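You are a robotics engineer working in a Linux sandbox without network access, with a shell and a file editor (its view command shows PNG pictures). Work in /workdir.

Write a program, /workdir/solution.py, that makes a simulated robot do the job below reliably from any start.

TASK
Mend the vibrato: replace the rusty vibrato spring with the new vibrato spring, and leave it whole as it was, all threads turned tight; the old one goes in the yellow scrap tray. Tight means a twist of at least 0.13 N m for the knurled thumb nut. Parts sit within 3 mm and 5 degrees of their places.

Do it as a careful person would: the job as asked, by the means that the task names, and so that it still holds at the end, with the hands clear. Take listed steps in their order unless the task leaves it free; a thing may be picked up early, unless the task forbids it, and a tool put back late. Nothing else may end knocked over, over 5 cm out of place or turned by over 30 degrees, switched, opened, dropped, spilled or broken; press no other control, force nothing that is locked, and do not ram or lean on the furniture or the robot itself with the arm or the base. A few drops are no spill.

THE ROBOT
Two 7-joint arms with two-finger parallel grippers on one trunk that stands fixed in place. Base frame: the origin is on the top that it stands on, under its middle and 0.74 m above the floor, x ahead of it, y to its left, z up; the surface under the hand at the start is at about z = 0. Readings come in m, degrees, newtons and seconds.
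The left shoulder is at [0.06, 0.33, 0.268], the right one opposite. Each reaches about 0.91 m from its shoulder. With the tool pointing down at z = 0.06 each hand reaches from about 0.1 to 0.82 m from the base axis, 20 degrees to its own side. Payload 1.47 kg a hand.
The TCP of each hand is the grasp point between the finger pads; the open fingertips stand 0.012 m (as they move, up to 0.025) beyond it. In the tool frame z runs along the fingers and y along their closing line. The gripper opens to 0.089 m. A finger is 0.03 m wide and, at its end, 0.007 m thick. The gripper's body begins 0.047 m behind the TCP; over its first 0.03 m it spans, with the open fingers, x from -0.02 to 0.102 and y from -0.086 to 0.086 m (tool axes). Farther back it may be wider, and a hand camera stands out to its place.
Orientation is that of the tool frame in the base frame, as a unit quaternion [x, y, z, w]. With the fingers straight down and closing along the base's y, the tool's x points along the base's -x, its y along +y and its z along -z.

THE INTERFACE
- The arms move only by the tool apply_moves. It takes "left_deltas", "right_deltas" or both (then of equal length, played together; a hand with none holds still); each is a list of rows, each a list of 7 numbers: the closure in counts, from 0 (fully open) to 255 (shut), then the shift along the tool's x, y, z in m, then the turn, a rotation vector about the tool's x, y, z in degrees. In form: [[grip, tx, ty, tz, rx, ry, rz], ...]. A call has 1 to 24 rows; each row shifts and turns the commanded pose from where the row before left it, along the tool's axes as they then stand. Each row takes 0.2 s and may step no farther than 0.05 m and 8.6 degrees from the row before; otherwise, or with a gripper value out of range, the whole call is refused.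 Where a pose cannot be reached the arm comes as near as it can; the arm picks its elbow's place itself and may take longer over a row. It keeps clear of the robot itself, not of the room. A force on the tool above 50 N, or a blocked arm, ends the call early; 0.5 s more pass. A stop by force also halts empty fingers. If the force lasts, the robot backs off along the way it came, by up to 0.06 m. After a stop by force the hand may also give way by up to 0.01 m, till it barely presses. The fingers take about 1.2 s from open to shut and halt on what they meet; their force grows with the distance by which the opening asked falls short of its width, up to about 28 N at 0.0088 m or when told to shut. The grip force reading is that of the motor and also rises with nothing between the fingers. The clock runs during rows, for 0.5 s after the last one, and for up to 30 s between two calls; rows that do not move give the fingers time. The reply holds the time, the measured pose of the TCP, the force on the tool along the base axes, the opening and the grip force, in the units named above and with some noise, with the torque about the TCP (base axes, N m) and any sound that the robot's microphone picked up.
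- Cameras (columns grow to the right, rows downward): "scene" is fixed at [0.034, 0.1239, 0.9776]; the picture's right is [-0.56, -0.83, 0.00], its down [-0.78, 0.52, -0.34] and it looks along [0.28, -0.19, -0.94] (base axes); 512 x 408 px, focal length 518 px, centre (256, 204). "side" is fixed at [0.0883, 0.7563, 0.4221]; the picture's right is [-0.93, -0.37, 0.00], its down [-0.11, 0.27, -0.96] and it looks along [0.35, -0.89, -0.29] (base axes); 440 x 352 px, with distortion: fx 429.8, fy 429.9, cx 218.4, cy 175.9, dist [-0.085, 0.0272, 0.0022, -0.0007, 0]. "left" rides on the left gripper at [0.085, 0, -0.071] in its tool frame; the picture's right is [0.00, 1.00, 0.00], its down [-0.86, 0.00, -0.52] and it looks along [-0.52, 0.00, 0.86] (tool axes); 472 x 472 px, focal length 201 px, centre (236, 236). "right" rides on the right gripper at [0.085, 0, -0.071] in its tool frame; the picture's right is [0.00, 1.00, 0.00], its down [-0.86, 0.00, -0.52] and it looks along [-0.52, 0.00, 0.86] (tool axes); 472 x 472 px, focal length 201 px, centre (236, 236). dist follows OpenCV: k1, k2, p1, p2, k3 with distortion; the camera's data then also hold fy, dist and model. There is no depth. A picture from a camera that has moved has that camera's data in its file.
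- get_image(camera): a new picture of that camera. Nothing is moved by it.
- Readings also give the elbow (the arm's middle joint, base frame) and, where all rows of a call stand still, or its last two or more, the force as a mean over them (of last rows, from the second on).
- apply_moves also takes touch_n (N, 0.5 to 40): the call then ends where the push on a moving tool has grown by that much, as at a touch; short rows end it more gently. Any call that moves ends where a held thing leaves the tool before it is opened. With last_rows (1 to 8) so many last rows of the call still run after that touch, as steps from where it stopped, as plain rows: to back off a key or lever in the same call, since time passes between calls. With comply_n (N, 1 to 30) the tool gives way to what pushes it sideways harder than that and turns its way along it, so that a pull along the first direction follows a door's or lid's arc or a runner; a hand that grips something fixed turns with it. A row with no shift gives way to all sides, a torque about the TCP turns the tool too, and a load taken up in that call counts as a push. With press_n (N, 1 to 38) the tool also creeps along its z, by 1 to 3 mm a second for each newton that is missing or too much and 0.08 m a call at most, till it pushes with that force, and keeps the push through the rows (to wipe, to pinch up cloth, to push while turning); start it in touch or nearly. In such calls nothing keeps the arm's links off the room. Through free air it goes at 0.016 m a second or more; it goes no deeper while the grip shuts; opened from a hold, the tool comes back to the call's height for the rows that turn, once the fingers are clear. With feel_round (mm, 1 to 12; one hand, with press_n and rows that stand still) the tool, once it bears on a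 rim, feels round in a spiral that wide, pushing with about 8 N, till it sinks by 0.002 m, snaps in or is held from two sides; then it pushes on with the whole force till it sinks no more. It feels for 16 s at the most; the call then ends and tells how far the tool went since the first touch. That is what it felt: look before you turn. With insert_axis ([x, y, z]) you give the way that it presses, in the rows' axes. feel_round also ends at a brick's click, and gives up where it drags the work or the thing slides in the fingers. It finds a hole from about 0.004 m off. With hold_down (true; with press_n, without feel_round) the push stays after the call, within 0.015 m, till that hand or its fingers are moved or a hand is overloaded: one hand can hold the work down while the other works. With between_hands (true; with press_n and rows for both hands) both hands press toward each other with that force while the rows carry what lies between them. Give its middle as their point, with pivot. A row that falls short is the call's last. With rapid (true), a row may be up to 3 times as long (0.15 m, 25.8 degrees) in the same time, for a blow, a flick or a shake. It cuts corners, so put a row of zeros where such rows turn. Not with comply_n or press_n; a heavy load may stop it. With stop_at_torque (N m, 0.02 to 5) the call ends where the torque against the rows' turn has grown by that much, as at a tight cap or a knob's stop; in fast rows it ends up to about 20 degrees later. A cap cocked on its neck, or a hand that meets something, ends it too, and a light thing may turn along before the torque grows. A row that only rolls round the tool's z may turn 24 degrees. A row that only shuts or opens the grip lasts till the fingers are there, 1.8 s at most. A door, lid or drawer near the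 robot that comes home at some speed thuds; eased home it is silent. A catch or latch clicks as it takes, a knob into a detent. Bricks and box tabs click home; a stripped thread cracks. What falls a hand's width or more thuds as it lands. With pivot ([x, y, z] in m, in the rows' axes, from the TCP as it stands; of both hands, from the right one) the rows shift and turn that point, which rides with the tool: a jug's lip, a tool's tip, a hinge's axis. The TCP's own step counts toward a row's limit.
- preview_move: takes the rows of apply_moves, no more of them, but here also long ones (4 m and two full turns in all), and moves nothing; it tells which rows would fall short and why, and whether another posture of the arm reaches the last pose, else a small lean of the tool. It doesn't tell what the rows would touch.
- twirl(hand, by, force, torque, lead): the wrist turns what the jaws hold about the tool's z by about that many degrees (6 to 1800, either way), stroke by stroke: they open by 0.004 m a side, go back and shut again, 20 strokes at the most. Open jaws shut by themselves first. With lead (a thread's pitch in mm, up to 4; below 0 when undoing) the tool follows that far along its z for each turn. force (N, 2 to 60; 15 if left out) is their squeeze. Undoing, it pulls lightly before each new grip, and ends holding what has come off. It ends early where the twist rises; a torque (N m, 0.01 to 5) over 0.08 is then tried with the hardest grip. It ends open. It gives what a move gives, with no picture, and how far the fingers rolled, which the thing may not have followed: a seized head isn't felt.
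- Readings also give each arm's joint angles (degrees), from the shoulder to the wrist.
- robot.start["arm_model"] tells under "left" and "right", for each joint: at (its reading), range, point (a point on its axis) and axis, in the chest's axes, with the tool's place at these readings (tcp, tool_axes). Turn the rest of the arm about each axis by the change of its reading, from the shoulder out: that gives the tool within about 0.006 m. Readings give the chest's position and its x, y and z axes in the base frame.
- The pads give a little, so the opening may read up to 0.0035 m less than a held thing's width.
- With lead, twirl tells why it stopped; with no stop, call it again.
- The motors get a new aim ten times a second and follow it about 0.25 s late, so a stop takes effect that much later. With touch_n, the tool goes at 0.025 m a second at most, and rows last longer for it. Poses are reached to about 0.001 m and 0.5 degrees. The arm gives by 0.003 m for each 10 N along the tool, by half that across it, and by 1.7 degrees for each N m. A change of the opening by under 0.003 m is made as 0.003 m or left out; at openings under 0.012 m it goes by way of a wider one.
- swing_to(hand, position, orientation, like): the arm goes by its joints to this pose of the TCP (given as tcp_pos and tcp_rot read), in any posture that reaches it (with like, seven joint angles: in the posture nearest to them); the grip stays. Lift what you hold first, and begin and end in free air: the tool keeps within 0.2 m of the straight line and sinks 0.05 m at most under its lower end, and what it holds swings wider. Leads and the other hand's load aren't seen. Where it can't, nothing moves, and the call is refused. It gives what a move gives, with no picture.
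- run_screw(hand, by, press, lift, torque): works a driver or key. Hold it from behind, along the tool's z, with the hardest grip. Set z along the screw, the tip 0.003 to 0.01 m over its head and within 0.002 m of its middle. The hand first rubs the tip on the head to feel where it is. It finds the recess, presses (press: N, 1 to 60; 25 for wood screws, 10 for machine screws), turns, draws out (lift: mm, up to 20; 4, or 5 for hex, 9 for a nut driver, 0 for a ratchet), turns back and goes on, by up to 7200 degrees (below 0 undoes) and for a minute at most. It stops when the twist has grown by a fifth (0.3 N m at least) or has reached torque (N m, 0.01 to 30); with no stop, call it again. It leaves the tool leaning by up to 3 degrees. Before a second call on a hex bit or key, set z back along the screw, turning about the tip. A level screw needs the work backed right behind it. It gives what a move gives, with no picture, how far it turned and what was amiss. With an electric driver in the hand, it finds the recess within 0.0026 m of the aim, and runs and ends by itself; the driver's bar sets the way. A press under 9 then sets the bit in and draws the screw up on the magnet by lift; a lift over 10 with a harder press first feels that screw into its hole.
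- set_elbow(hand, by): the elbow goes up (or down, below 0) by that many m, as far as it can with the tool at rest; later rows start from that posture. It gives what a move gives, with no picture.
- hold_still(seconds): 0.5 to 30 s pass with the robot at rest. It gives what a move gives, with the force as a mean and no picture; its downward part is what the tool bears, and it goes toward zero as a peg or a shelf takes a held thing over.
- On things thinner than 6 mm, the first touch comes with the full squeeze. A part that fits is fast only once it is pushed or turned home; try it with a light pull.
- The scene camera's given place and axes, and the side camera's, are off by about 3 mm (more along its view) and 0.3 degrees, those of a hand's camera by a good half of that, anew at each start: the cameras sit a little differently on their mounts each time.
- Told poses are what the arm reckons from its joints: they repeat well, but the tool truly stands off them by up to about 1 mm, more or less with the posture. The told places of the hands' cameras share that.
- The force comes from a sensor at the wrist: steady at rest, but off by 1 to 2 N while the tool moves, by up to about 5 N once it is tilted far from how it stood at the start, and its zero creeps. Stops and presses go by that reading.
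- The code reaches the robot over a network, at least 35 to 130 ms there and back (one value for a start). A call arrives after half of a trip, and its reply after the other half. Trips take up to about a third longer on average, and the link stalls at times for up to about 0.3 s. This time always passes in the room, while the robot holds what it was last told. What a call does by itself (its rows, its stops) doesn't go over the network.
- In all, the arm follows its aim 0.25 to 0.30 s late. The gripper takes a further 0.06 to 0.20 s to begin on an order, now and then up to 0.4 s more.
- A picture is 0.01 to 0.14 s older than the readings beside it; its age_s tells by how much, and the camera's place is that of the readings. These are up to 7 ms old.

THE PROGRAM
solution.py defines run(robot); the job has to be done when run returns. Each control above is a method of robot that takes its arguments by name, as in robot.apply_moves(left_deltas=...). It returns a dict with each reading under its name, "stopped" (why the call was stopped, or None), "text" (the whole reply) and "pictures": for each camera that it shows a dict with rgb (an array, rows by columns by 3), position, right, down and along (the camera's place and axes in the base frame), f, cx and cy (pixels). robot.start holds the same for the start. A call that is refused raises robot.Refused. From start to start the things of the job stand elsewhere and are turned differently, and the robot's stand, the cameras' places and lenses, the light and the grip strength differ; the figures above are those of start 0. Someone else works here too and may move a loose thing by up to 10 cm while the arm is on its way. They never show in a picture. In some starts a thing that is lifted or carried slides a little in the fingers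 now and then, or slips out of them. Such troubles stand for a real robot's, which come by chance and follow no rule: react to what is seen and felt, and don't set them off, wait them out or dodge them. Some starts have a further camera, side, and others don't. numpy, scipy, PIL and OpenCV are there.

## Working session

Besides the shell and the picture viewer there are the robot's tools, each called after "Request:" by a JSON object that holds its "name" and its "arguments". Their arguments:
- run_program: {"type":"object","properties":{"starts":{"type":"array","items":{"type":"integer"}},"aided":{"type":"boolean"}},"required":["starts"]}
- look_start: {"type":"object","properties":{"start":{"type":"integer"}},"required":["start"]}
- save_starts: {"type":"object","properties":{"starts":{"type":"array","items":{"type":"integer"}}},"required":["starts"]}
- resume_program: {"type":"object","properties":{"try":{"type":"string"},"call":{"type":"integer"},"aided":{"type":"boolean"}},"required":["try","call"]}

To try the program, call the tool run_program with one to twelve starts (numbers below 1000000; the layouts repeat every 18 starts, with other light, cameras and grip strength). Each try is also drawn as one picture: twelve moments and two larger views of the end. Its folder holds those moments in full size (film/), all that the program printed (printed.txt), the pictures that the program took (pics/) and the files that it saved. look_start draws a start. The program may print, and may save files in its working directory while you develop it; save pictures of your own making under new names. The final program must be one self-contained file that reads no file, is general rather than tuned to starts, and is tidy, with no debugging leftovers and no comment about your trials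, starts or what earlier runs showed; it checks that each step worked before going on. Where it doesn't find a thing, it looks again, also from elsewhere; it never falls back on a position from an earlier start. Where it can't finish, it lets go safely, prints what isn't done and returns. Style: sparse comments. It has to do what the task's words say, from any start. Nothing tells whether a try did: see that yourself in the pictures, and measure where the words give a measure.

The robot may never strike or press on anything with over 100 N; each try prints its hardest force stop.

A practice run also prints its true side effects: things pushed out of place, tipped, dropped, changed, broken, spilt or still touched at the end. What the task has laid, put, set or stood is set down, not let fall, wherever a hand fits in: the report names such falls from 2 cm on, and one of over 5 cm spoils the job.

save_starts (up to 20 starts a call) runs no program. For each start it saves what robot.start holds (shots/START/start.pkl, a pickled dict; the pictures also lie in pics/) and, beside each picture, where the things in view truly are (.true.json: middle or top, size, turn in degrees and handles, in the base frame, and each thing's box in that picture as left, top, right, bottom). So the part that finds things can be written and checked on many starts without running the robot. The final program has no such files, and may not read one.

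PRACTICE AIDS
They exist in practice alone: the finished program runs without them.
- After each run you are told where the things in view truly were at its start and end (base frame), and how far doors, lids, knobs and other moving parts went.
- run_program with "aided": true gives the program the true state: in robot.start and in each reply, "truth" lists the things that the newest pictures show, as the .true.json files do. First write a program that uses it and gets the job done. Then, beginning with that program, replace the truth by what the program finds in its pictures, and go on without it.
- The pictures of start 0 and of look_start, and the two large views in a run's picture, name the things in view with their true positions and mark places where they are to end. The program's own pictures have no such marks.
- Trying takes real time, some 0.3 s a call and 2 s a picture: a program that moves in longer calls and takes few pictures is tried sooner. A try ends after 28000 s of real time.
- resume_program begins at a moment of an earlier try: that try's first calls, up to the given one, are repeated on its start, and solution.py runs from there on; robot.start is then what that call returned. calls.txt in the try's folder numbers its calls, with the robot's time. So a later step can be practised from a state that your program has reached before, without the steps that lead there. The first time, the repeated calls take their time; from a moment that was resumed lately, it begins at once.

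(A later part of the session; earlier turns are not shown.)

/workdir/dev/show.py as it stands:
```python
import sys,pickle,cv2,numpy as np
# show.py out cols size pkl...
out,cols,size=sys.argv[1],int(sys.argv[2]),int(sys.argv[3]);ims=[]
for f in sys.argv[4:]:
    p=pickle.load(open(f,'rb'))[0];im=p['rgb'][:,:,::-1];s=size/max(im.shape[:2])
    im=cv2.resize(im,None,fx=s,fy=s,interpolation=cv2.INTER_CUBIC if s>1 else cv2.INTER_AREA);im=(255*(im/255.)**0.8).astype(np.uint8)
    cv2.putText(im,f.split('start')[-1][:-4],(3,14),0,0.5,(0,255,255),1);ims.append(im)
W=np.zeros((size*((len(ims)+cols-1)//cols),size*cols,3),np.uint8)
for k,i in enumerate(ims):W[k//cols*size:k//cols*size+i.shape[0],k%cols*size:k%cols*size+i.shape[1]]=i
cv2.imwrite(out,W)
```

```bash
cd /workdir; cat src/b_vision.py; cat dev/m_drop2.py dev/m1.py dev/st.sh dev/tail.py dev/br.sh dev/br2.sh dev/ed.py
```

```text
# ---------------------------------------------------------------- vision

class View:
    """A picture with its camera."""

    def __init__(self, picture):
        self.f, self.middle = picture["f"], np.array([picture["cx"], picture["cy"]]) - 0.5
        self.eye = np.array(picture["position"], float)
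        self.axes = np.array([picture[key] for key in ("right", "down", "along")])
        rgb = cv2.GaussianBlur(picture["rgb"].astype(np.float32), (0, 0), 0.7) + 3
        self.root = np.sqrt(rgb)
        self.warm = np.log(rgb[..., 0] / rgb[..., 1])
        self.yellow = np.log(rgb[..., 1] / rgb[..., 2])
        self.maps = {}

    def project(self, points):
        q = (points - self.eye) @ self.axes.T
        return q[..., :2] / np.maximum(q[..., 2:], 1e-3) * self.f + self.middle

    def pixel_size(self, point):
        return float((point - self.eye) @ self.axes[2] / self.f)

    def slide(self, point, z):
        """The point at another height that shows at the same place in the picture."""
        return self.eye + (point - self.eye) * (z - self.eye[2]) / (point[2] - self.eye[2])

    @staticmethod
    def read(image, pixels):
        return cv2.remap(image, np.asarray(pixels, np.float32), None, cv2.INTER_LINEAR)

    def colour(self, material):
        """How much each pixel looks like the material, from 0 to 1."""
        if material not in self.maps:
            self.maps[material] = material(self).astype(np.float32)
        return self.maps[material]

    def plan(self, material, grid):
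        return self.read(self.colour(material), self.project(grid))

    def beside(self, image, points, tangents, offsets):
        """Samples of the image to the sides of a curve, at offsets in pixels."""
        here = self.project(points)
        along = self.project(points + 1e-4 * tangents) - here
        normal = along[:, ::-1] * [1, -1] / (np.linalg.norm(along, axis=1, keepdims=True) + 1e-9)
        return self.read(image, here + np.array(offsets)[:, None, None] * normal)

    def edge(self, points, tangents, reach=1.0):
        """How clear an edge the picture has along a curve, from 0 to 1."""
        a, b = self.beside(self.root, points, tangents, (-reach, reach))
        step = np.linalg.norm(a - b, axis=-1)
        return float(np.mean(step / (step + 2.0) * (np.minimum(a, b).min(-1) > 1.7)))


def brass(view):
    shining = ramp(view.yellow - view.warm, 0.22, 0.32) * ramp(view.root[..., 1], 13.5, 14.5)
    return np.maximum(shining, ramp(view.yellow, 0.55, 0.85) * ramp(view.warm, 0.85, 0.65))


def fibre(view):
    return ramp(view.warm, 0.45, 0.85) * ramp(view.warm - view.yellow, 0.1, 0.4)


def rust(view):
    return ramp(view.warm, 0.25, 0.42) * ramp(view.warm, 0.9, 0.7) * ramp(view.yellow - view.warm, 0.55, 0.25)


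def wood(view):
    return ramp(view.warm + view.yellow, 0.35, 0.55) * ramp(view.yellow, 0.85, 0.7) * ramp(view.warm, 0.6, 0.45)


def yellow(view):
    return ramp(view.yellow, 0.5, 0.66) * ramp(view.warm, 0.7, 0.55)


def colourless(view):
    return ramp(view.yellow, 0.45, 0.35) * ramp(view.warm, 0.35, 0.25)


def bright_wire(view):
    thin = cv2.morphologyEx(view.root[..., 2], cv2.MORPH_TOPHAT, np.ones((9, 9), np.uint8))
    return ramp(thin, 0.4, 1.0) * colourless(view)


def bright_bar(view):
    return ramp(cv2.morphologyEx(view.root[..., 2], cv2.MORPH_TOPHAT, np.ones((25, 25))), 0.5, 2.5) * colourless(view)


def glitter(view):
    return ramp(cv2.morphologyEx(view.root[..., 2], cv2.MORPH_GRADIENT, np.ones((3, 3))), 0.6, 1.6) * colourless(view)


def clutter(view):
    return ramp(cv2.morphologyEx(view.root, cv2.MORPH_GRADIENT, np.ones((3, 3))).max(-1), 0.5, 1.0)


def blur(plan, inner, outer):
    """The mean of a plan over a ring round each of its cells."""
    distance = np.linalg.norm(grid_round((0, 0), outer, 0), axis=-1)
    ring = ((inner <= distance) & (distance < outer)).astype(np.float32)
    return cv2.filter2D(plan, -1, ring / ring.sum())


def dark_dots(view, centre, half):
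    """The places, on a level plane, of the picture's clearest small dark dots."""
    grid = grid_round(centre, half, PLATE_Z, 0.0012)
    offsets = [0] + [0.0052 * direction(heading) for heading in range(0, 360, 45)]
    middle, *around = (view.read(view.root[..., 1], view.project(grid + offset)) for offset in offsets)
    depth = (np.min(around, 0) - middle) / (np.min(around, 0) + 2)
    peaks = depth >= cv2.dilate(depth, np.ones((7, 7))).clip(0.04)
    return grid[peaks][np.argsort(-depth[peaks])[:30]]


def matches(view, material, pattern, centre, half, z, angles=range(0, 360, 5)):
    """Places and turns of a pattern of weighted boxes, as seen from above, with their scores, the best first."""
    reach = max(np.hypot(max(-x0, x1), max(-y0, y1)) for x0, x1, y0, y1, _ in pattern)
    grid, window = grid_round(centre, half, z), grid_round((0, 0), reach, 0)
    plan, scores = view.plan(material, grid), []
    for angle in angles:
        local, kernel = turned(window, -angle), np.zeros(window.shape[:2], np.float32)
        for *bounds, weight in pattern:
            kernel[inside(local, *bounds)] = weight
        scores.append(cv2.filter2D(plan, -1, kernel / kernel.clip(0).sum(), borderType=cv2.BORDER_CONSTANT))
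    turns, scores = np.argmax(scores, 0), np.max(scores, 0)
    while True:
        best = np.unravel_index(scores.argmax(), scores.shape)
        yield Frame(flat(grid[best]), angles[turns[best]]), float(scores[best])
        scores[np.linalg.norm(grid - grid[best], axis=-1) < 0.03] = -1


def fit_edges(score, start, steps):
    """Climbs an edge score, first with a wide reach, then with a narrow one."""
    steps = np.array(steps, float)
    for reach, share, halvings in ((4.0, 1, 2), (2.0, 1 / 3, 2), (1.0, 1 / 6, 4)):
        start, quality = climb(lambda pose: score(pose, reach), start, steps * share, halvings)
    return start, quality


# The vibrato's frame has its origin under the stud and its y along the handle.
BLOCK_EDGES = joined(rectangle(-0.0242, 0.0958, -0.08, 0.08, BLOCK_Z),
                     rectangle(0.0263, 0.0698, -0.0118, 0.0158, PLATE_Z, 0.0012))
BLOCK_PATTERN = [(-0.05, 0.122, -0.106, 0.106, -0.5), (-0.036, 0.108, -0.048, 0.048, 1),
                 (-0.002, 0.074, -0.092, 0.092, 1), (-0.024, 0.096, -0.08, 0.08, 1),
                 (-0.014, 0.086, -0.068, 0.054, -0.7)]
TRAY_PATTERN = [(-0.065, 0.065, -0.057, 0.057, -1), (-0.05, 0.05, -0.0425, 0.0425, 1)]


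def block_edge(view, pose, reach=1.0):
    points, tangents = BLOCK_EDGES
    return view.edge(flat(pose) + turned(points, pose[2]), turned(tangents, pose[2]), reach)


def fit_block(view, guess):
    start = [*guess.origin[:2], guess.angle]
    pose, quality = max(fit_edges(lambda p, reach: block_edge(view, p, reach), start, [0.003, 0.003, 1.5]),
                        climb(lambda p: block_edge(view, p), start, [0.0005, 0.0005, 0.25]), key=lambda fit: fit[1])
    return Frame(flat(pose), wrap(pose[2])), quality


def seek_block(view, near, half):
    """Finds the vibrato by its wooden block, then by its edges, whichever way round it stands."""
    frame, score = next(matches(view, wood, BLOCK_PATTERN, near, half, BLOCK_Z))
    guesses = (frame, Frame(frame.at([0.072, 0, 0]), frame.angle + 180))
    frame, quality = max((fit_block(view, guess) for guess in guesses), key=lambda fit: fit[1])
    return frame, quality * (score > 0.3)


@dataclass
class Sighting:
    """Where a part is: the middle of its bore, its lean from upright and the heading of lean or handle."""
    centre: np.ndarray
    lean: float = 0.0
    heading: float = 0.0
    quality: float = 0.0
    roll: float = 0.0   # of the arm, about its handle


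@dataclass(eq=False)
class Part:
    name: str
    radius: float
    height: float
    seat: float     # height of its underside on the stud
    bite: float     # how far the fingertips reach past its middle
    squeeze: float  # the opening asked to hold it
    snag: float     # the least by which it stays high when it misses its seat

    @property
    def top(self):
        return self.seat + self.height

    @property
    def opening(self):
        return 2 * self.radius + 0.013

    def reach_down(self, seen):
        """How far the part reaches below its middle."""
        lean = np.radians(seen.lean)
        return self.radius * abs(np.sin(lean)) + self.height / 2 * abs(np.cos(lean))

    def must_be_stood(self, seen):
        return seen.lean > 55 and self not in (OLD_SPRING, ARM)

    def pitch(self, seen, yaw):
        """The tilt of the tool, at this yaw, that matches the part's slope."""
        return 0

    def box(self, seen):
        return -self.radius, self.radius, -self.radius, self.radius, seen.centre[2] + self.reach_down(seen)


@dataclass(eq=False)
class Ring(Part):
    material: object
    bore: float

    def likeness(self, views, grid):
        plan = np.min([view.plan(self.material, grid) for view in views], 0)
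        return blur(plan, 0, self.radius) - blur(plan, self.radius + 0.007, self.radius + 0.014)

    def spots(self, views, centre, half, heights):
        """Places where a patch of the part's colour and size shows, the clearest first."""
        grids = np.array([grid_round(centre, half + 0.04, z) for z in heights])
        scores = np.array([self.likeness(views, grid) for grid in grids])
        scores[np.linalg.norm(flat(centre)[:2] - grids[..., :2], axis=-1) > half] = 0
        while scores.max() > 0.15:
            spot = grids[np.unravel_index(scores.argmax(), scores.shape)]
            scores[np.linalg.norm(grids[..., :2] - spot[:2], axis=-1) < 0.02] = 0
            yield Sighting(spot)

    def overlap(self, view, near):
        """Makes a function that tells how well the part's outline covers its colour in the picture."""
        scale = view.pixel_size(near)
        half = int((0.024 + self.radius) / scale)
        corner = np.round(view.project(near)) - half
        span = np.arange(2 * half + 1)
        patch = view.read(view.colour(self.material), np.stack(np.meshgrid(span, span), -1) + corner)
        hole, margin = (cv2.getStructuringElement(cv2.MORPH_ELLIPSE, (2 * int(size / scale) + 3,) * 2)
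                        for size in (self.bore, 0.003))
        patch = cv2.morphologyEx(patch, cv2.MORPH_CLOSE, hole)

        def share(centre, axis):
            rim = circle(centre, self.radius, axis)[0]
            rims = view.project(np.vstack([rim + axis * self.height / 2, rim - axis * self.height / 2]))
            hull = cv2.convexHull(((rims - corner) * 16).astype(np.int32))
            shape = cv2.fillConvexPoly(np.zeros(patch.shape, np.uint8), hull, 255, cv2.LINE_AA, 4)
            covered, around = shape / np.float32(255), cv2.dilate(shape, margin) / np.float32(255)
            both = (patch * covered).sum()
            return both / (covered.sum() + (patch * around).sum() - both + 1)

        return share

    def fit_outline(self, views, near, starts, turn_steps, bonus=lambda centre, axis: 0):
        """Fits the outline to the colour in all views; the quality is that of the worst one."""
        shares = [self.overlap(view, near) for view in views]

        def score(pose):
            axis = direction(pose[4], pose[3])
            return np.mean([share(pose[:3], axis) for share in shares]) + bonus(pose[:3], axis)

        steps = np.array([0.003, 0.003, 0.004, *turn_steps])
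        rough = max((climb(score, [*near, *start], steps, 1) for start in starts), key=lambda fit: fit[1])
        pose, _ = climb(score, rough[0], steps / 2, 3)
        axis = direction(pose[4], pose[3])
        quality = min(share(pose[:3], axis) for share in shares) + bonus(pose[:3], axis)
        axis = axis if axis[2] >= 0 else -axis
        return Sighting(pose[:3], float(np.degrees(np.arccos(axis[2]))), bearing(axis), float(quality))

    def rim_edge(self, view, centre, axis=UP):
        axis = axis * np.sign(axis @ (view.eye - centre)) * self.height / 2
        near, far, axis = centre + axis, centre - axis, axis / np.linalg.norm(axis)
        points, tangents = circle(far, self.radius, axis, 48)
        facing = (points - far) @ (view.eye - far) > self.radius ** 2
        return view.edge(*joined(circle(near, self.radius, axis, 48), circle(near, self.bore, axis),
                                 (points[facing], tangents[facing])))

    def sharpen(self, views, seen, turn_step):
        def score(pose):
            return np.mean([self.rim_edge(view, pose[:3], direction(pose[4], pose[3])) for view in views])

        steps = [0.0006, 0.0006, 0.0012, turn_step, turn_step]
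        pose, edge = climb(score, [*seen.centre, seen.lean, seen.heading], steps)
        return Sighting(pose[:3], abs(pose[3]), pose[4], seen.quality), edge

    def examine(self, views, guess):
        upright = self.fit_outline(views, guess.centre, [(0, 0)], (0, 0))
        starts = [(90, h) for h in range(0, 180, 30)] + [(30, h) for h in range(0, 360, 90)]
        leaning = self.fit_outline(views, upright.centre, starts, (12, 15))
        upright, upright_edge = self.sharpen(views, upright, 0)
        leaning, leaning_edge = self.sharpen(views, leaning, 3)
        leans = leaning.lean > 12 and leaning.quality + 2 * leaning_edge > upright.quality + 2 * upright_edge + 0.06
        seen = leaning if leans else upright
        return seen if seen.quality > (0.66 if leans else 0.58) else None


class Coil(Ring):
    """A bright spring, known by its top turn when it stands and by its pitch when it lies."""

    def likeness(self, views, grid):
        wire, busy = (np.min([view.plan(material, grid) for view in views], 0) for material in (glitter, clutter))
        return blur(wire, 0, self.radius) - blur(busy, 0.021, 0.04)

    def top_turn(self, view, centre):
        points, tangents = circle(centre + UP * 0.011, 0.0094, UP, 48)
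        side = 0.0024 / view.pixel_size(centre)
        a, middle, b = view.beside(view.root[..., 2], points, tangents, (-side, 0, side))
        ridge = (middle - (a + b) / 2).reshape(12, 4).mean(1)
        return float(np.mean(ridge / (np.abs(ridge) + 0.7)))

    def turns(self, view, centre, axis):
        """How strongly the picture repeats with the coil's pitch along an axis."""
        along, angle = np.meshgrid(np.linspace(-0.0125, 0.0125, 31), np.radians(np.linspace(-45, 45, 7)))
        spokes = np.sin(angle)[..., None] * np.cross(axis, UP) + np.cos(angle)[..., None] * UP
        slope = np.diff(view.read(view.root[..., 2], view.project(centre + along[..., None] * axis + 0.0105 * spokes)))
        phase = (2 * np.pi * along / 0.005 - angle)[:, 1:]
        return float(abs(np.mean(slope / (np.abs(slope) + 0.4) * np.exp(1j * phase))))

    def examine(self, views, guess):
        def ring(centre):
            return np.mean([self.top_turn(view, centre) for view in views])

        def coiled(centre, axis):
            return np.mean([self.turns(view, centre, axis) for view in views])

        rough = self.fit_outline(views, guess.centre, [(0, 0)], (0, 0))
        shifts = np.mgrid[-4:5:2, -4:5:2, -9:10:3].reshape(3, -1).T * 0.001
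< truncated lines 327-337 >
...27), (0.0132, -0.0127), (-0.0485, -0.009)], 0.0042 * face),
                   polygon([(0.014, 0.0062), (0.135, 0.0082), (0.135, -0.0082), (0.014, -0.0062)], 0.0042),
                   circle(np.array([0, 0, 0.005 * face]), 0.0033, UP, 40),
                   circle(np.array([-0.038, 0, 0.005 * face]), 0.0028, UP, 30))
    lengths = (*np.arange(-0.03, -0.007, 0.003), *np.arange(0.019, 0.128, 0.003))
    return edges, joined(*[([x, y, 0.004], [0, 1, 0]) for y in (-0.004, 0, 0.004) for x in lengths])


def lever_side(side):
    """The same with the arm on its edge and one of its sides in view."""
    points, tangents = joined(rectangle(-0.048, 0.013, -0.0045, 0.0045, 0, 0.0015),
                              rectangle(0.014, 0.135, 0.003, 0.005, 0))
    points[:, 2] = side * np.interp(points[:, 0], [-0.0485, 0.0132, 0.014, 0.135], [0.0085, 0.0122, 0.0062, 0.0082])
    smooth = [([x, side * 0.01, z], [0, 0, 1]) for z in (-0.002, 0.002) for x in np.arange(-0.042, 0.01, 0.002)]
    smooth += [([x, side * 0.007, z], [1, 0, 0]) for z in (-0.008, 0.016) for x in np.arange(0.02, 0.1, 0.003)]
    return (points[:, [0, 2, 1]], tangents[:, [0, 2, 1]]), joined(*smooth)


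class Lever(Part):
    """The vibrato arm; its frame has its origin in the stud's hole and its x along the handle."""
    FACES, SIDES = ({sign: model(sign) for sign in (1, -1)} for model in (lever_face, lever_side))
    ON_EDGE = [(-0.056, 0.05, -0.014, 0.014, -0.6), (0.014, 0.05, -0.006, 0.006, 0.2),
               (-0.048, 0.013, -0.005, 0.005, 1)]

    def reach_down(self, seen):
        return super().reach_down(Sighting(seen.centre, seen.roll))

    def box(self, seen):
        return -0.05, 0.136, *super().box(seen)[2:]

    def pitch(self, seen, yaw):
        return round(-seen.lean * np.cos(np.radians(yaw - seen.heading))) * (abs(seen.lean) > 4)

    def clarity(self, views, pose, reach):
        """How clearly the edges show at a pose (place, heading, pitch, roll) that stays above the table."""
        turn, total = Rotation.from_euler("ZYX", pose[3:], degrees=True).as_matrix().T, 0
        models, normal = (self.FACES, turn[2]) if abs(turn[1, 2]) < 0.85 else (self.SIDES, turn[1])
        for view in views:
            for (points, tangents), weight in zip(models[1 if (view.eye - pose[:3]) @ normal > 0 else -1], (1, -0.8)):
                total += weight * view.edge(pose[:3] + points @ turn, tangents @ turn, reach)
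        return total / len(views) + 20 * min(0, pose[2], pose[2] + 0.135 * turn[0, 2])

    def skew(self, view, centre, heading):
        """By how much the arm, level on the stud, points off a heading."""
        def score(turn):
            return self.clarity([view], np.array([*centre, heading + turn, 0, 0]), 1.5) - 0.05 * (abs(turn) > ASKEW)

        return float(max(np.arange(-60, 60, 0.5), key=score))

    def spots(self, views, centre, half, _heights):
        """Poses that put the hub's holes on dark dots of a picture, or its side on a bright bar, the clearest first."""
        def lying(view, hole, tail):
            for z, pitch in product(np.arange(0.008, 0.09, 0.004), range(-30, 31, 5)):
                a, b = view.slide(hole, z), view.slide(tail, z + 0.038 * np.sin(np.radians(pitch)))
                if abs(np.linalg.norm(a - b) - 0.038) < 0.002:
                    yield np.array([*(a - 0.005 * UP), bearing(a - b), pitch, 0])

        def on_edge(view, bar):
            for z, turn, pitch, roll in product((0.024, 0.036, 0.05), (-3, 0, 3), (-5, 3, 11), (90, -90)):
                yield np.array([*(view.slide(flat(bar.origin, 0.036), z) - 0.011 * UP), bar.angle + turn, pitch, roll])

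        def score(pose):
            return self.clarity(views, pose, 2.0)

        groups = [list(lying(view, *pair)) for view in views
                  for pair in permutations(dark_dots(view, centre, half + 0.16), 2) if 0.029 < gap(*pair) < 0.058]
        groups += [list(on_edge(view, bar)) for view in views
                   for bar, _ in islice(matches(view, bright_bar, self.ON_EDGE, centre, half + 0.16, 0.036), 5)]
        starts = sorted((max((score(pose), *pose) for pose in group) for group in groups if group), reverse=True)
        fits = [climb(score, start[1:], [0.001, 0.001, 0.003, 1.5, 3, 0], 2) for start in starts[:24]]
        for pose, quality in sorted(fits, key=lambda fit: abs(fit[0][5]) / 900 - fit[1]):
            if quality > 0.38:
                yield Sighting(pose[:3], pose[4], pose[3], quality, pose[5])

    def examine(self, views, guess):
        def score(pose, reach):
            return self.clarity(views, pose, reach)

        def refine(start):
            steps = np.array([0.003, 0.003, 0.003, 1.5, 3, 12])
            return max((fit_edges(score, start, steps * share) for share in (1, 0.3)), key=lambda fit: fit[1])

        pose, quality = refine([*guess.centre, guess.heading, guess.lean, guess.roll])
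        for _ in range(2):
            pose, quality = max((pose, quality), refine(pose + [0, 0, 0, 0, 0, 180]), key=lambda fit: fit[1])
        return Sighting(pose[:3], pose[4], pose[3], quality, wrap(pose[5])) if quality > 0.44 else None


OLD_SPRING = Ring("rusty spring", 0.011, 0.025, 0.036, 0.002, 0.0, 0.0028, rust, 0.0077)
NEW_SPRING = Coil("new spring", 0.011, 0.025, 0.036, 0.002, 0.0, 0.0028, bright_wire, 0.0077)
ARM = Lever("vibrato arm", 0.011, 0.010, 0.061, 0.004, 0.0, 0.006)
WASHER = Ring("washer", 0.0131, 0.003, 0.071, 0.0045, 0.016, 0.006, fibre, 0.0035)
NUT = Ring("thumb nut", 0.0105, 0.011, 0.074, 0.004, 0.0, 0.0018, brass, 0.0033)


def fit_mount(views, turns, block):
    """The vibrato's place and the camera's error on its mount that best explain looks from several sides."""
    def clarity(view, pose, reach):
        return block_edge(view, pose, reach) + NUT.rim_edge(view, flat(pose, NUT.top - NUT.height / 2))

    def error(values):
        return np.array([values[3] - 0.65 * values[5], values[4], values[5]])

    def score(values, reach):
        for view, eye, turn in zip(views, eyes, turns):
            view.eye = eye - turn @ error(values)
        return np.mean([clarity(view, values, reach) for view in views])

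    eyes = [view.eye for view in views]
    poses = grid_round(block.origin, 0.012, block.angle, 0.001).reshape(-1, 3)
    seen = [max(poses, key=lambda pose: clarity(view, pose, 2.0))[:2] for view in views]
    system = np.vstack([np.hstack([np.eye(2), turn[:2, :2]]) for turn in turns])
    x, y, *lateral = np.linalg.lstsq(system, np.concatenate(seen), rcond=None)[0]
    values, quality = fit_edges(score, [x, y, block.angle, *lateral, 0], [0.0006, 0.0006, 1, 0.0006, 0.0006, 0.003])
    return Frame(flat(values), values[2]), error(values), quality

def toss(job, hand, rng, part, box):
    p = job.block.at([rng.uniform(*box[:2]), rng.uniform(*box[2:]), CRUISE_Z])
    yaw = job.work_yaw(hand) + rng.uniform(-50, 50)
    try:
        hand.travel(hand.pose(p, yaw, rng.choice([0, 0, -10, -25]))); hand.held = None; hand.set_opening(0.045); hand.lost = part
    except Setback as e: print(e)
    job.recover(); hand.move(hand.pose(hand.position, yaw)); job.robot.hold_still(seconds=1.5)
def drops(job, part, box, n, seed):
    rng = np.random.default_rng(seed)
    for k in range(n):
        n0 = Spy.n; swap = False; msgs = []
        for attempt in range(1, 8):
            try:
                hand = job.hold(part, swap); break
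            except (Setback, job.robot.Refused) as e:
                msgs.append(str(e)[4:22]); job.recover(); hand = None
                swap ^= isinstance(e, OutOfReach) or attempt % 2 == 0
        print(k, 'got' if hand else 'FAILED', n0, Spy.n, msgs)
        if not hand or k == n - 1: return hand and job.park(hand)
        toss(job, hand, rng, part, box)
        job.look_at(hand, hand.position, 0.05, 0, 0.2); t = truth(part)
        print('   landed', t and (job.block.local(t[0]) * 1e3).round(), t and t[2])
def main(job):
    job.left.closure = 255
    job.loose[NUT] = Sighting(np.array([0.311, 0.102, 0.04]), 0, 0, 1.0)
    drops(job, NUT, (0.022, 0.07, -0.04, 0.055), 14, 1)
# st.sh state-file main.py
cd /workdir; python -c "
import pickle,sys;d=pickle.load(open('$1','rb'));d['n']=int('$1'[-6:-3]);print('\nSTATE = pickle.loads(%r)'%pickle.dumps(d))" > dev/_state.py; shift; sh dev/build.sh dev/tail.py dev/_state.py "$@"


# ======== development only
import pickle, time as _time, traceback
np.set_printoptions(suppress=True, precision=4, linewidth=200)
_LOG = open('log.txt', 'w')
def log(*a): _print(*a, file=_LOG, flush=True)
_print = print
def print(*a):
    log('PRINT', *a); _print('%.0f' % Spy.t, *a)
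class Spy:
    T = {}; n = 0; t = 0; hook = None
    def __init__(s, robot): s.r = robot; s.start = robot.start; s.Refused = robot.Refused
    def __getattr__(s, name):
        def f(**k):
            if s.hook: s.hook(name, k)
            r = getattr(s.r, name)(**k); Spy.n += 1
            if r.get('truth'): Spy.T = {t['name']: t for t in r['truth']}
            if name == 'get_image':
                p = r['pictures'][k['camera']]; nm = '%03d_%s' % (Spy.n, k['camera'])
                q = dict(p); h = getattr(Spy.job, k['camera'], None) if k['camera'] != 'scene' else None
                if h: q['position'] = np.array(p['position']) - h.rotation.apply(h.lens_error)
                pickle.dump((q, r.get('truth'), {}), open(nm + '.pkl', 'wb')); log(Spy.n, '   pic', nm)
            elif name == 'preview_move':
                if 'short' in r['text']: log(Spy.n, '   preview', r['text'][:130])
            else:
                h = k.get('hand') or ('left' if 'left_deltas' in k else 'right'); Spy.t = r['time_s']
                ex = [l[:110] for l in r['text'].split('\n') if not l.startswith(('left_', 'right_', 'chest', 'time_s', 'left joints', 'right joints', 'stopped', 'stops so far'))]
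                o = {a: b for a, b in k.items() if a in ('touch_n', 'press_n', 'by')}
                log(Spy.n, '  ', h[0], r['time_s'], name[:5], len(k.get(h + '_deltas', [])), o or '', r[h + '_tcp_pos'], 'Fz', r[h + '_contact_force'][2], 'op', r[h + '_opening'], 'J', [int(j) for j in r[h + '_joint angles']], (r['stopped'] or '').replace('the force on the tool changed by as much as was asked', 'TOUCH')[:85], ex or '')
            return r
        return f
KEY = {NUT: 'knurled thumb nut', WASHER: 'fibre washer', ARM: 'vibrato arm', OLD_SPRING: 'rusty vibrato spring', NEW_SPRING: 'new vibrato spring'}
def truth(part):
    t = Spy.T.get(KEY[part])
    if not t: return None
    c = np.array(t['centre'])
    if part is ARM: c = c + 0.043 * direction(t['yaw'], 90 - (t['tilt'] if t['tilt'] < 30 else 0))
    return c, t['yaw'], t['tilt']
def _show(x):
    if isinstance(x, (Hand, Part)): return x.name
    if isinstance(x, tuple): return [_show(i) for i in x]
    if isinstance(x, Sighting): return 'S(%s lean %.0f head %.1f q %.2f%s)' % (x.centre, x.lean, x.heading, x.quality, ' roll %.0f' % x.roll if x.roll else '')
    if isinstance(x, Pose): return 'P(%s %.0f %.0f)' % (x.position, x.yaw, x.tilt)
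    if isinstance(x, (View, list)): return ''
    if isinstance(x, float): return round(x, 4)
    return x
def _wrap(name):
    f = getattr(Job, name)
    def g(self, *a, **k):
        if name not in ('choose', 'register', 'stack_height', 'find_tray'): log('>', name, *[_show(x) for x in a if name != 'choose'], _time.strftime('%M:%S'))
        r = f(self, *a, **k); ex = ''
        if name == 'inspect':
            t = truth(a[1]); ex = t and ('truth', t, 'err', r and ((r.centre - t[0]) * 1e3).round(1))
        if name in ('register', 'calibrate', 'find_block'):
            t = Spy.T.get('vibrato tailpiece'); ex = (self.block.origin, round(self.block.angle, 2), t and (t['centre'], t['yaw']))
            if name == 'calibrate': ex += (a[0].lens_error * 1e3,)
            if name == 'register' and a[0].held and truth(a[0].held):
                h = a[0]; t = truth(h.held); ex += ('in hand', (h.rotation.inv().apply(t[0] - h.position) * 1e3).round(1), t[1:], 'thought', (h.offset * 1e3).round(1))
        if name == 'find_tray': t = Spy.T.get('yellow scrap tray'); ex = (self.tray, t and (t['centre'], t['yaw']))
        if r is not None or ex: log('<', name, _show(r), ex)
        return r
    setattr(Job, name, g)
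for _n in 'find_block calibrate register find_tray inspect choose grasp take_from_stud set_down stack_height seat put_on_stud tighten recover turn_over topple tumble draw_out way_out'.split(): _wrap(_n)
PARTS = {p.name: p for p in KEY}
def dump(job):
    fr = lambda f: f and (f.origin.tolist(), float(f.angle))
    d = dict(scrapped=job.scrapped, block=fr(job.block), tray=fr(job.tray), stack={p.name: z for p, z in job.stack.items()},
             loose={p.name: (s.centre.tolist(), s.lean, s.heading, s.quality) for p, s in job.loose.items()},
             hands=[(h.lens_error.tolist(), h.closure, h.resting) for h in job.hands], model=job.robot.start['arm_model'])
    pickle.dump(d, open('state_%03d.st' % Spy.n, 'wb')); log('STATE', Spy.n)
def restore(job, d):
    fr = lambda f: f and Frame(np.array(f[0]), f[1])
    job.block, job.tray = fr(d['block']), fr(d['tray']); job.stack = {PARTS[n]: z for n, z in d['stack'].items()}
    job.loose = {PARTS[n]: Sighting(np.array(s[0]), *s[1:]) for n, s in d['loose'].items()}
    job.prepared = True; job.scrapped = d.get('scrapped', OLD_SPRING not in job.stack)
    for h, (e, c, r) in zip(job.hands, d['hands']): h.lens_error, h.closure, h.resting = np.array(e), c, r
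_next = Job.next_step
def next_step(self):
    if self.prepared and getattr(Spy, 'dumped', 0) != Spy.n: dump(self); Spy.dumped = Spy.n
    return _next(self)
Job.next_step = next_step
STATE = None
def main(job): job.run()
def run(robot):
    if STATE: robot.start.setdefault('arm_model', STATE['model']); Spy.n = STATE['n']
    Spy.job = Job(Spy(robot)); t0 = _time.time()
    if STATE: restore(Spy.job, STATE)
    try: main(Spy.job); log('REAL', _time.time() - t0, _time.process_time())
    except Exception: log(traceback.format_exc()); raise
# br.sh log [pattern]: brief log
grep -v -e '   pic' -e '^[0-9]' -e STATE -e '> recover' -e '^< grasp' "$1" | grep -E "${2:-.}" | sed 's/array//g; s/np.float64//g; s/ [0-9][0-9]:[0-9][0-9]$//; s/  */ /g; s/(\[/[/g; s/\])/]/g' | cut -c1-190
# br2.sh log from to
awk -v a=$2 -v b=$3 '/^[0-9]/{n=$1} n>=a && n<=b' $1 | grep -E "${4:-^< (inspect|choose|way_out)|PRINT|stopped|press_n}" | sed 's/array//g; s/np.float64//g; s/  */ /g; s/J \[[^]]*\]//; s/(\[/[/g; s/\])/]/g; s/the commanded.*//; s/stopped in row//; s/.truth., //; s/.touch_n.: //' | cut -c1-130
def sub(f,a,b):
    s=open(f).read();assert s.count(a)==1,(f,s.count(a),a);open(f,'w').write(s.replace(a,b))
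def cut(f,a,z,b):
    s=open(f).read();assert s.count(a)==1,(f,s.count(a),a);i=s.index(a);j=s.index(z,i+1);open(f,'w').write(s[:i]+b+s[j:])
A='/workdir/src/a_head.py';B='/workdir/src/b_vision.py';C='/workdir/src/c_hand.py';D='/workdir/src/d_job.py'
```

```bash
cd /workdir; cat runs/045_start120/printed.txt | cut -c1-200 | tail -40; ls runs/045_start120 | head -20; grep -n "left the tool" runs/045_start120/log.txt | cut -c1-200
```

```text
276 0 got 36 61 []
287    landed [30. 66. 40.] 90
319 1 got 67 89 []
330    landed [ 52. -19.  40.] 0
344 2 got 95 109 []
353    landed [ 18. -17.  44.] 90
606 3 got 115 285 ['fingers met someth', 'fingers met someth', 'fingers met someth']
614    landed [51. 29. 44.] 90
656 4 got 291 317 []
664    landed [ 23. -21.  40.] 0
702 5 got 323 351 []
709    landed [ 32. -14.  40.] 0
740 6 got 357 383 []
748    landed [31. -8. 40.] 0
797 7 got 389 429 ['thumb nut slipped ']
805    landed [ 49. -12.  40.] 0
822 8 got 435 451 []
829    landed [ 12. 175.  18.] 0
849 9 got 457 472 []
858    landed [53. 33. 44.] 90
1218 10 FAILED 478 711 ['thumb nut slipped ', 'fingers met someth', 'fingers met someth', 'fingers met someth', 'fingers met someth', 'fingers met someth', 'grip missed the th']
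039_left.pkl
041_left.pkl
043_left.pkl
051_left.pkl
053_left.pkl
055_left.pkl
067_left.pkl
069_left.pkl
071_left.pkl
073_left.pkl
081_left.pkl
083_left.pkl
095_left.pkl
097_left.pkl
099_left.pkl
101_left.pkl
103_left.pkl
115_left.pkl
117_left.pkl
119_left.pkl
505:415    l 781.4 apply 8  [0.3377, 0.0781, 0.1325] Fz -0.4 op 0.0 J [69, -11, -27, 144, -6, 45, -42] stopped in row 8 (left hand): the held thing left the tool; the commanded pose is now 
628:508    l 897.3 apply 7  [0.3425, 0.1163, 0.1206] Fz -5.4 op 0.022 J [17, -17, 25, 155, -9, 35, 71] stopped in row 7 (left hand): the held thing left the tool; the commanded pose is now 
```

```bash
cd /workdir; sh dev/br2.sh runs/045_start120/log.txt 478 520 '.' | grep -v '   pic' | cut -c1-170; echo ......; sh dev/br2.sh runs/045_start120/log.txt 115 200
```

```text
478 pic 478_left
PRINT landed [53. 33. 44.] 90
479 l 859.1 apply 1 [0.3327, 0.1638, 0.1999] Fz -0.9 op 0.0887  
480 pic 480_left
> inspect left thumb nut S[0.3377 0.12 0.02 ] lean 0 head 0.0 q 0.00) 00:35
481 l 860.2 apply 2 [0.2983, 0.1651, 0.1319] Fz -0.9 op 0.0887  
482 pic 482_left
483 l 862.1 apply 2 [0.3771, 0.1647, 0.1322] Fz -0.7 op 0.0887  
484 pic 484_left
485 l 864.3 apply 2 [0.3933, 0.115, 0.1322] Fz -0.9 op 0.0887  
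486 pic 486_left
487 l 866.0 apply 3 [0.2828, 0.1153, 0.132] Fz -0.8 op 0.0887  
488 pic 488_left
< inspect S[0.3371 0.1153 0.0453] lean 49 head 93.4 q 0.71) (([0.335, 0.113, 0.044], 180.0, 90), 'err', [2.1, 2.3, 1.3])
> draw_out left thumb nut S[0.3371 0.1153 0.0453] lean 49 head 93.4 q 0.71) 00:41
> way_out thumb nut S[0.3371 0.1153 0.0453] lean 49 head 93.4 q 0.71) 00:41
< way_out [0. 0.045 0. ] 
< choose P[0.3371 0.1153 0.0818] 90 0) 
490 l 869.2 apply 2 [0.3377, 0.1156, 0.1316] Fz -0.8 op 0.0  
491 l 871.6 apply 9 {3} [0.3368, 0.1157, 0.0926] Fz -0.8 op 0.0  
492 l 874.0 apply 8 {3.0} [0.3371, 0.1158, 0.0796] Fz -0.3 op 0.0   8 (left hand): TOUCH; 
493 l 877.6 apply 15 {'press_n': 4} [0.3372, 0.1609, 0.0637] Fz -0.8 op 0.0  
494 l 879.0 apply 4 [0.3375, 0.1605, 0.1325] Fz -1.0 op 0.0  
> inspect left thumb nut S[0.3371 0.1603 0.0453] lean 49 head 93.4 q 0.71) 00:52
495 l 880.1 apply 2 [0.297, 0.2053, 0.1323] Fz -0.9 op 0.0505  
496 pic 496_left
497 l 881.4 apply 3 [0.3782, 0.2047, 0.1319] Fz -1.3 op 0.0885  
498 pic 498_left
499 l 882.6 apply 2 [0.3919, 0.1552, 0.1319] Fz -1.1 op 0.0885  
500 pic 500_left
501 l 884.3 apply 3 [0.2822, 0.1553, 0.1317] Fz -0.9 op 0.0885  
502 pic 502_left
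< inspect S[0.3373 0.1139 0.0429] lean 71 head -158.2 q 0.77) (([0.335, 0.113, 0.046], -180.0, 58), 'err', [ 2.3, 0.9, -3.1])
> grasp left thumb nut S[0.3373 0.1139 0.0429] lean 71 head -158.2 q 0.77) 00:58
< choose P[0.3425 0.116 0.0659] 202 -14) 
504 l 888.6 apply 15 [0.3421, 0.1157, 0.1313] Fz -0.9 op 0.034  
505 l 891.2 apply 10 {3} [0.3427, 0.1161, 0.0852] Fz -0.5 op 0.034  
506 l 893.8 apply 10 {3.0} [0.3431, 0.1163, 0.0662] Fz -0.3 op 0.0345  
507 l 895.0 apply 1 [0.3423, 0.1191, 0.0656] Fz 3.4 op 0.0245  
508 l 897.3 apply 7 [0.3425, 0.1163, 0.1206] Fz -5.4 op 0.022   7 (left hand): the held thing left the tool; 
> recover 01:09
509 l 899.0 apply 1 [0.3426, 0.1165, 0.1205] Fz -0.6 op 0.034  
510 l 899.9 apply 1 [0.342, 0.1155, 0.133] Fz -0.7 op 0.034  
511 l 903.5 apply 15 [0.3433, 0.1667, 0.2007] Fz -0.6 op 0.0887  
512 pic 512_left
> inspect left thumb nut S[0.3426 0.1165 0.012 ] lean 0 head 201.7 q 0.00) 01:14
513 l 904.6 apply 2 [0.3025, 0.1614, 0.1331] Fz -1.0 op 0.0887  
514 pic 514_left
515 l 906.7 apply 3 [0.3821, 0.1609, 0.1327] Fz -0.9 op 0.0887  
516 pic 516_left
517 l 908.9 apply 2 [0.3981, 0.1123, 0.1325] Fz -0.9 op 0.0887  
518 pic 518_left
< inspect S[0.3294 0.1119 0.0555] lean 0 head 0.0 q 0.73) (([0.329, 0.113, 0.051], -145.0, 6), 'err', [ 0.4, -1.1, 4.5])
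> grasp left thumb nut S[0.3294 0.1119 0.0555] lean 0 head 0.0 q 0.73) 01:18
< choose P[0.3294 0.1119 0.0765] 90 0) 
520 l 911.0 apply 2 [0.3302, 0.1124, 0.1324] Fz -1.1 op 0.0335  
......
PRINT landed [ 18. -17. 44.] 90
< inspect None (([0.3 , 0.063, 0.044], 116.0, 90), 'err', None)
< inspect None (([0.3 , 0.063, 0.044], 116.0, 90), 'err', None)
< inspect None (([0.3 , 0.063, 0.044], 116.0, 90), 'err', None)
< inspect S[ 0.337 -0.201 0.0045] lean 0 head 0.0 q 0.67) (([0.3 , 0.063, 0.044], 116.0, 90), 'err', [ 37. , -264. , -39.5])
< way_out [-0.0116 -0.0435 0. ] 
< choose P[ 0.337 -0.212 0.035] -90 0) 
166 r 409.4 apply 18 {3} [0.3364, -0.2116, 0.0604] Fz 1.8 op 0.0   17 (right hand): TOUCH; 
< inspect S[ 0.3379 -0.2014 0.0032] lean 0 head 0.0 q 0.67) (([0.3 , 0.063, 0.044], 116.0, 90), 'err', [ 37.9, -264.4, -40.8])
< choose P[ 0.3309 -0.2014 0.0242] -180 0) 
179 r 429.9 apply 10 {3.0} [0.3309, -0.2014, 0.0407] Fz 1.1 op 0.034   3 (right hand): TOUCH; 
< inspect S[ 0.3377 -0.2003 0.0033] lean 0 head 0.0 q 0.67) (([0.3 , 0.063, 0.044], 116.0, 90), 'err', [ 37.7, -263.3, -40.7])
< way_out [-0. -0.045 0. ] 
< choose P[ 0.3377 -0.2003 0.0338] -165 0) 
191 r 451.7 apply 18 {3} [0.3378, -0.2004, 0.0602] Fz 1.7 op 0.0   17 (right hand): TOUCH; 
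< inspect S[ 0.3364 -0.2016 0.005 ] lean 0 head 0.0 q 0.67) (([0.3 , 0.063, 0.044], 116.0, 90), 'err', [ 36.4, -264.6, -39. ])
< choose P[ 0.3364 -0.2016 0.026 ] -180 0) 
```

```bash
cd /workdir; ls runs/045_start120/{47,48,49,50,51}*.pkl; python dev/show.py v.png 3 520 $(ls runs/045_start120/{48,49,50,51}*.pkl | head -9)
```

```text
runs/045_start120/478_left.pkl
runs/045_start120/480_left.pkl
runs/045_start120/482_left.pkl
runs/045_start120/484_left.pkl
runs/045_start120/486_left.pkl
runs/045_start120/488_left.pkl
runs/045_start120/496_left.pkl
runs/045_start120/498_left.pkl
runs/045_start120/500_left.pkl
runs/045_start120/502_left.pkl
runs/045_start120/512_left.pkl
runs/045_start120/514_left.pkl
runs/045_start120/516_left.pkl
runs/045_start120/518_left.pkl
```

View /workdir/v.png

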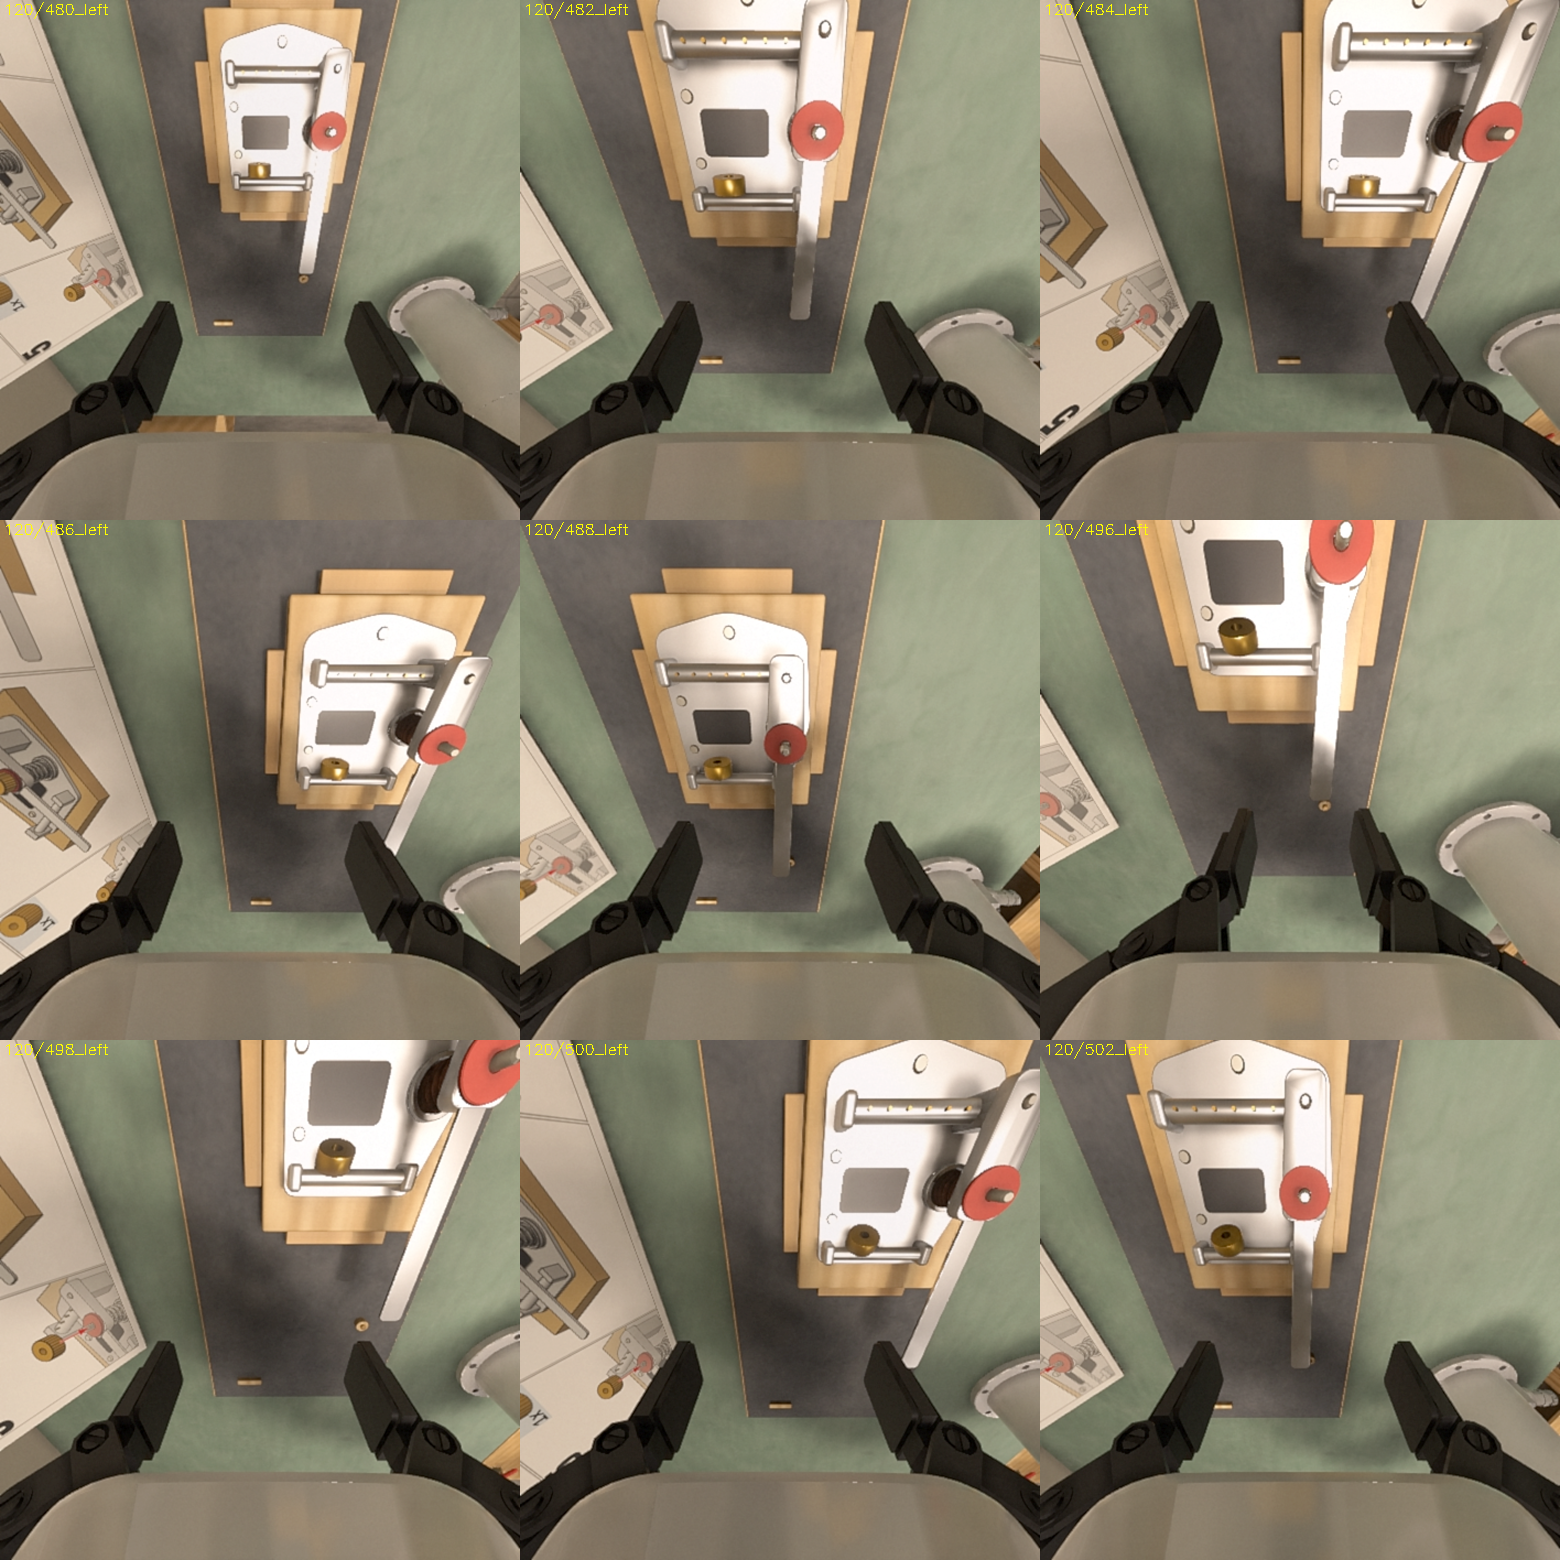

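```bash
cd /workdir; ls runs/045_start120/1[1-6]*.pkl | tr '\n' ' '; grep -n find_tray runs/043_start120/log.txt | head -3 | cut -c1-250; python dev/show.py v.png 4 400 $(ls runs/045_start120/1[1-6]*.pkl | awk 'NR<=6 || NR>=17' | head -16); grep -E "^< grasp|^> grasp|apply" runs/035_start4*/log.txt | grep -B2 -A0 "^[^:]*:< grasp" | cut -c1-140 | head -40
```

```text
runs/045_start120/115_left.pkl runs/045_start120/117_left.pkl runs/045_start120/119_left.pkl runs/045_start120/121_left.pkl runs/045_start120/123_left.pkl runs/045_start120/125_left.pkl runs/045_start120/127_left.pkl runs/045_start120/129_left.pkl runs/045_start120/131_left.pkl runs/045_start120/133_left.pkl runs/045_start120/136_scene.pkl runs/045_start120/138_left.pkl runs/045_start120/140_left.pkl runs/045_start120/142_left.pkl runs/045_start120/144_left.pkl runs/045_start120/146_left.pkl runs/045_start120/148_left.pkl runs/045_start120/150_left.pkl runs/045_start120/153_right.pkl runs/045_start120/155_right.pkl runs/045_start120/157_right.pkl runs/045_start120/159_right.pkl runs/045_start120/161_right.pkl runs/045_start120/163_right.pkl runs/045_start120/169_right.pkl 31:< find_tray True (Frame(origin=array([ 0.3072, -0.1545,  0.    ]), angle=5), ([0.303, -0.155, 0.024], -90.0))
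runs/035_start45/log.txt:103    r 348.3 apply 1  [0.2019, -0.0942, 0.0351] Fz 0.2 op 0.0211 J [-90, 13, 144, 167, -19, 24, 72]  
runs/035_start45/log.txt:104    r 350.9 apply 10  [0.2015, -0.0946, 0.1321] Fz -0.3 op 0.0211 J [-96, 35, 153, 162, -19, 51, 74]  
runs/035_start45/log.txt:< grasp True 
--
runs/035_start45/log.txt:132    l 396.3 apply 1  [0.3942, 0.2334, 0.0384] Fz 0.0 op 0.022 J [14, 0, 1, 154, 0, 25, -74]  
runs/035_start45/log.txt:133    l 398.9 apply 10  [0.3945, 0.2334, 0.1329] Fz -0.4 op 0.022 J [14, -15, 1, 149, 0, 45, -74]  
runs/035_start45/log.txt:< grasp True 
--
runs/035_start45/log.txt:155    l 429.9 apply 1  [0.4186, 0.1515, 0.0452] Fz 0.3 op 0.0256 J [19, 7, 7, 143, -1, 29, -62]  
runs/035_start45/log.txt:156    l 432.3 apply 9  [0.4193, 0.1516, 0.1319] Fz -0.1 op 0.0256 J [19, -5, 7, 139, 0, 45, -64]  
runs/035_start45/log.txt:< grasp True 
--
runs/035_start45/log.txt:183    l 470.0 apply 1  [0.4189, 0.1508, 0.038] Fz 0.3 op 0.0209 J [20, 8, 5, 143, -1, 28, -62]  
runs/035_start45/log.txt:184    l 472.6 apply 10  [0.4189, 0.1513, 0.1328] Fz -0.6 op 0.0209 J [20, -5, 6, 139, 0, 45, -64]  
runs/035_start45/log.txt:< grasp True 
--
runs/035_start46/log.txt:101    r 345.2 apply 1  [0.2042, -0.1146, 0.0318] Fz 0.2 op 0.0218 J [-87, 6, 135, 159, 10, 39, 30]  
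runs/035_start46/log.txt:102    r 348.1 apply 11  [0.204, -0.1147, 0.1318] Fz -0.2 op 0.0211 J [-97, 27, 145, 154, -3, 61, 45]  
runs/035_start46/log.txt:< grasp False 
--
runs/035_start46/log.txt:117    r 373.3 apply 1  [0.4116, -0.0525, 0.0466] Fz 0.2 op 0.0211 J [-25, 32, 64, 130, -44, 43, -19]  
runs/035_start46/log.txt:118    r 375.8 apply 9  [0.4119, -0.0525, 0.1312] Fz -0.4 op 0.0211 J [-41, 25, 83, 128, -32, 53, -27]  
runs/035_start46/log.txt:< grasp True 
--
runs/035_start46/log.txt:144    l 418.6 apply 1  [0.3929, 0.2334, 0.0384] Fz -0.3 op 0.0221 J [15, 0, 1, 154, 0, 25, -74]  
runs/035_start46/log.txt:145    l 421.2 apply 10  [0.3933, 0.2329, 0.1328] Fz -1.0 op 0.0221 J [15, -15, 1, 150, 0, 45, -75]  
runs/035_start46/log.txt:< grasp True 
--
runs/035_start46/log.txt:171    l 456.6 apply 1  [0.4179, 0.1496, 0.0455] Fz -0.3 op 0.0256 J [20, 7, 6, 143, -1, 29, -62]  
runs/035_start46/log.txt:172    l 459.0 apply 9  [0.4183, 0.1496, 0.1317] Fz -0.5 op 0.0256 J [19, -5, 6, 139, 1, 45, -64]  
runs/035_start46/log.txt:< grasp True 
--
runs/035_start46/log.txt:199    l 495.3 apply 1  [0.4178, 0.1502, 0.0388] Fz -0.2 op 0.0208 J [21, 8, 5, 143, -1, 27, -62]  
runs/035_start46/log.txt:200    l 498.0 apply 10  [0.4177, 0.1506, 0.1318] Fz -1.2 op 0.0208 J [20, -5, 5, 140, 0, 45, -64]  
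runs/035_start46/log.txt:< grasp True 
--
runs/035_start47/log.txt:102    r 341.1 apply 1  [0.2045, -0.0921, 0.0356] Fz 0.4 op 0.0221 J [-91, 12, 145, 167, -17, 24, 70]  
runs/035_start47/log.txt:103    r 343.8 apply 10  [0.2039, -0.0922, 0.1318] Fz -0.1 op 0.0213 J [-95, 34, 152, 161, -19, 51, 73]  
runs/035_start47/log.txt:< grasp False 
--
```

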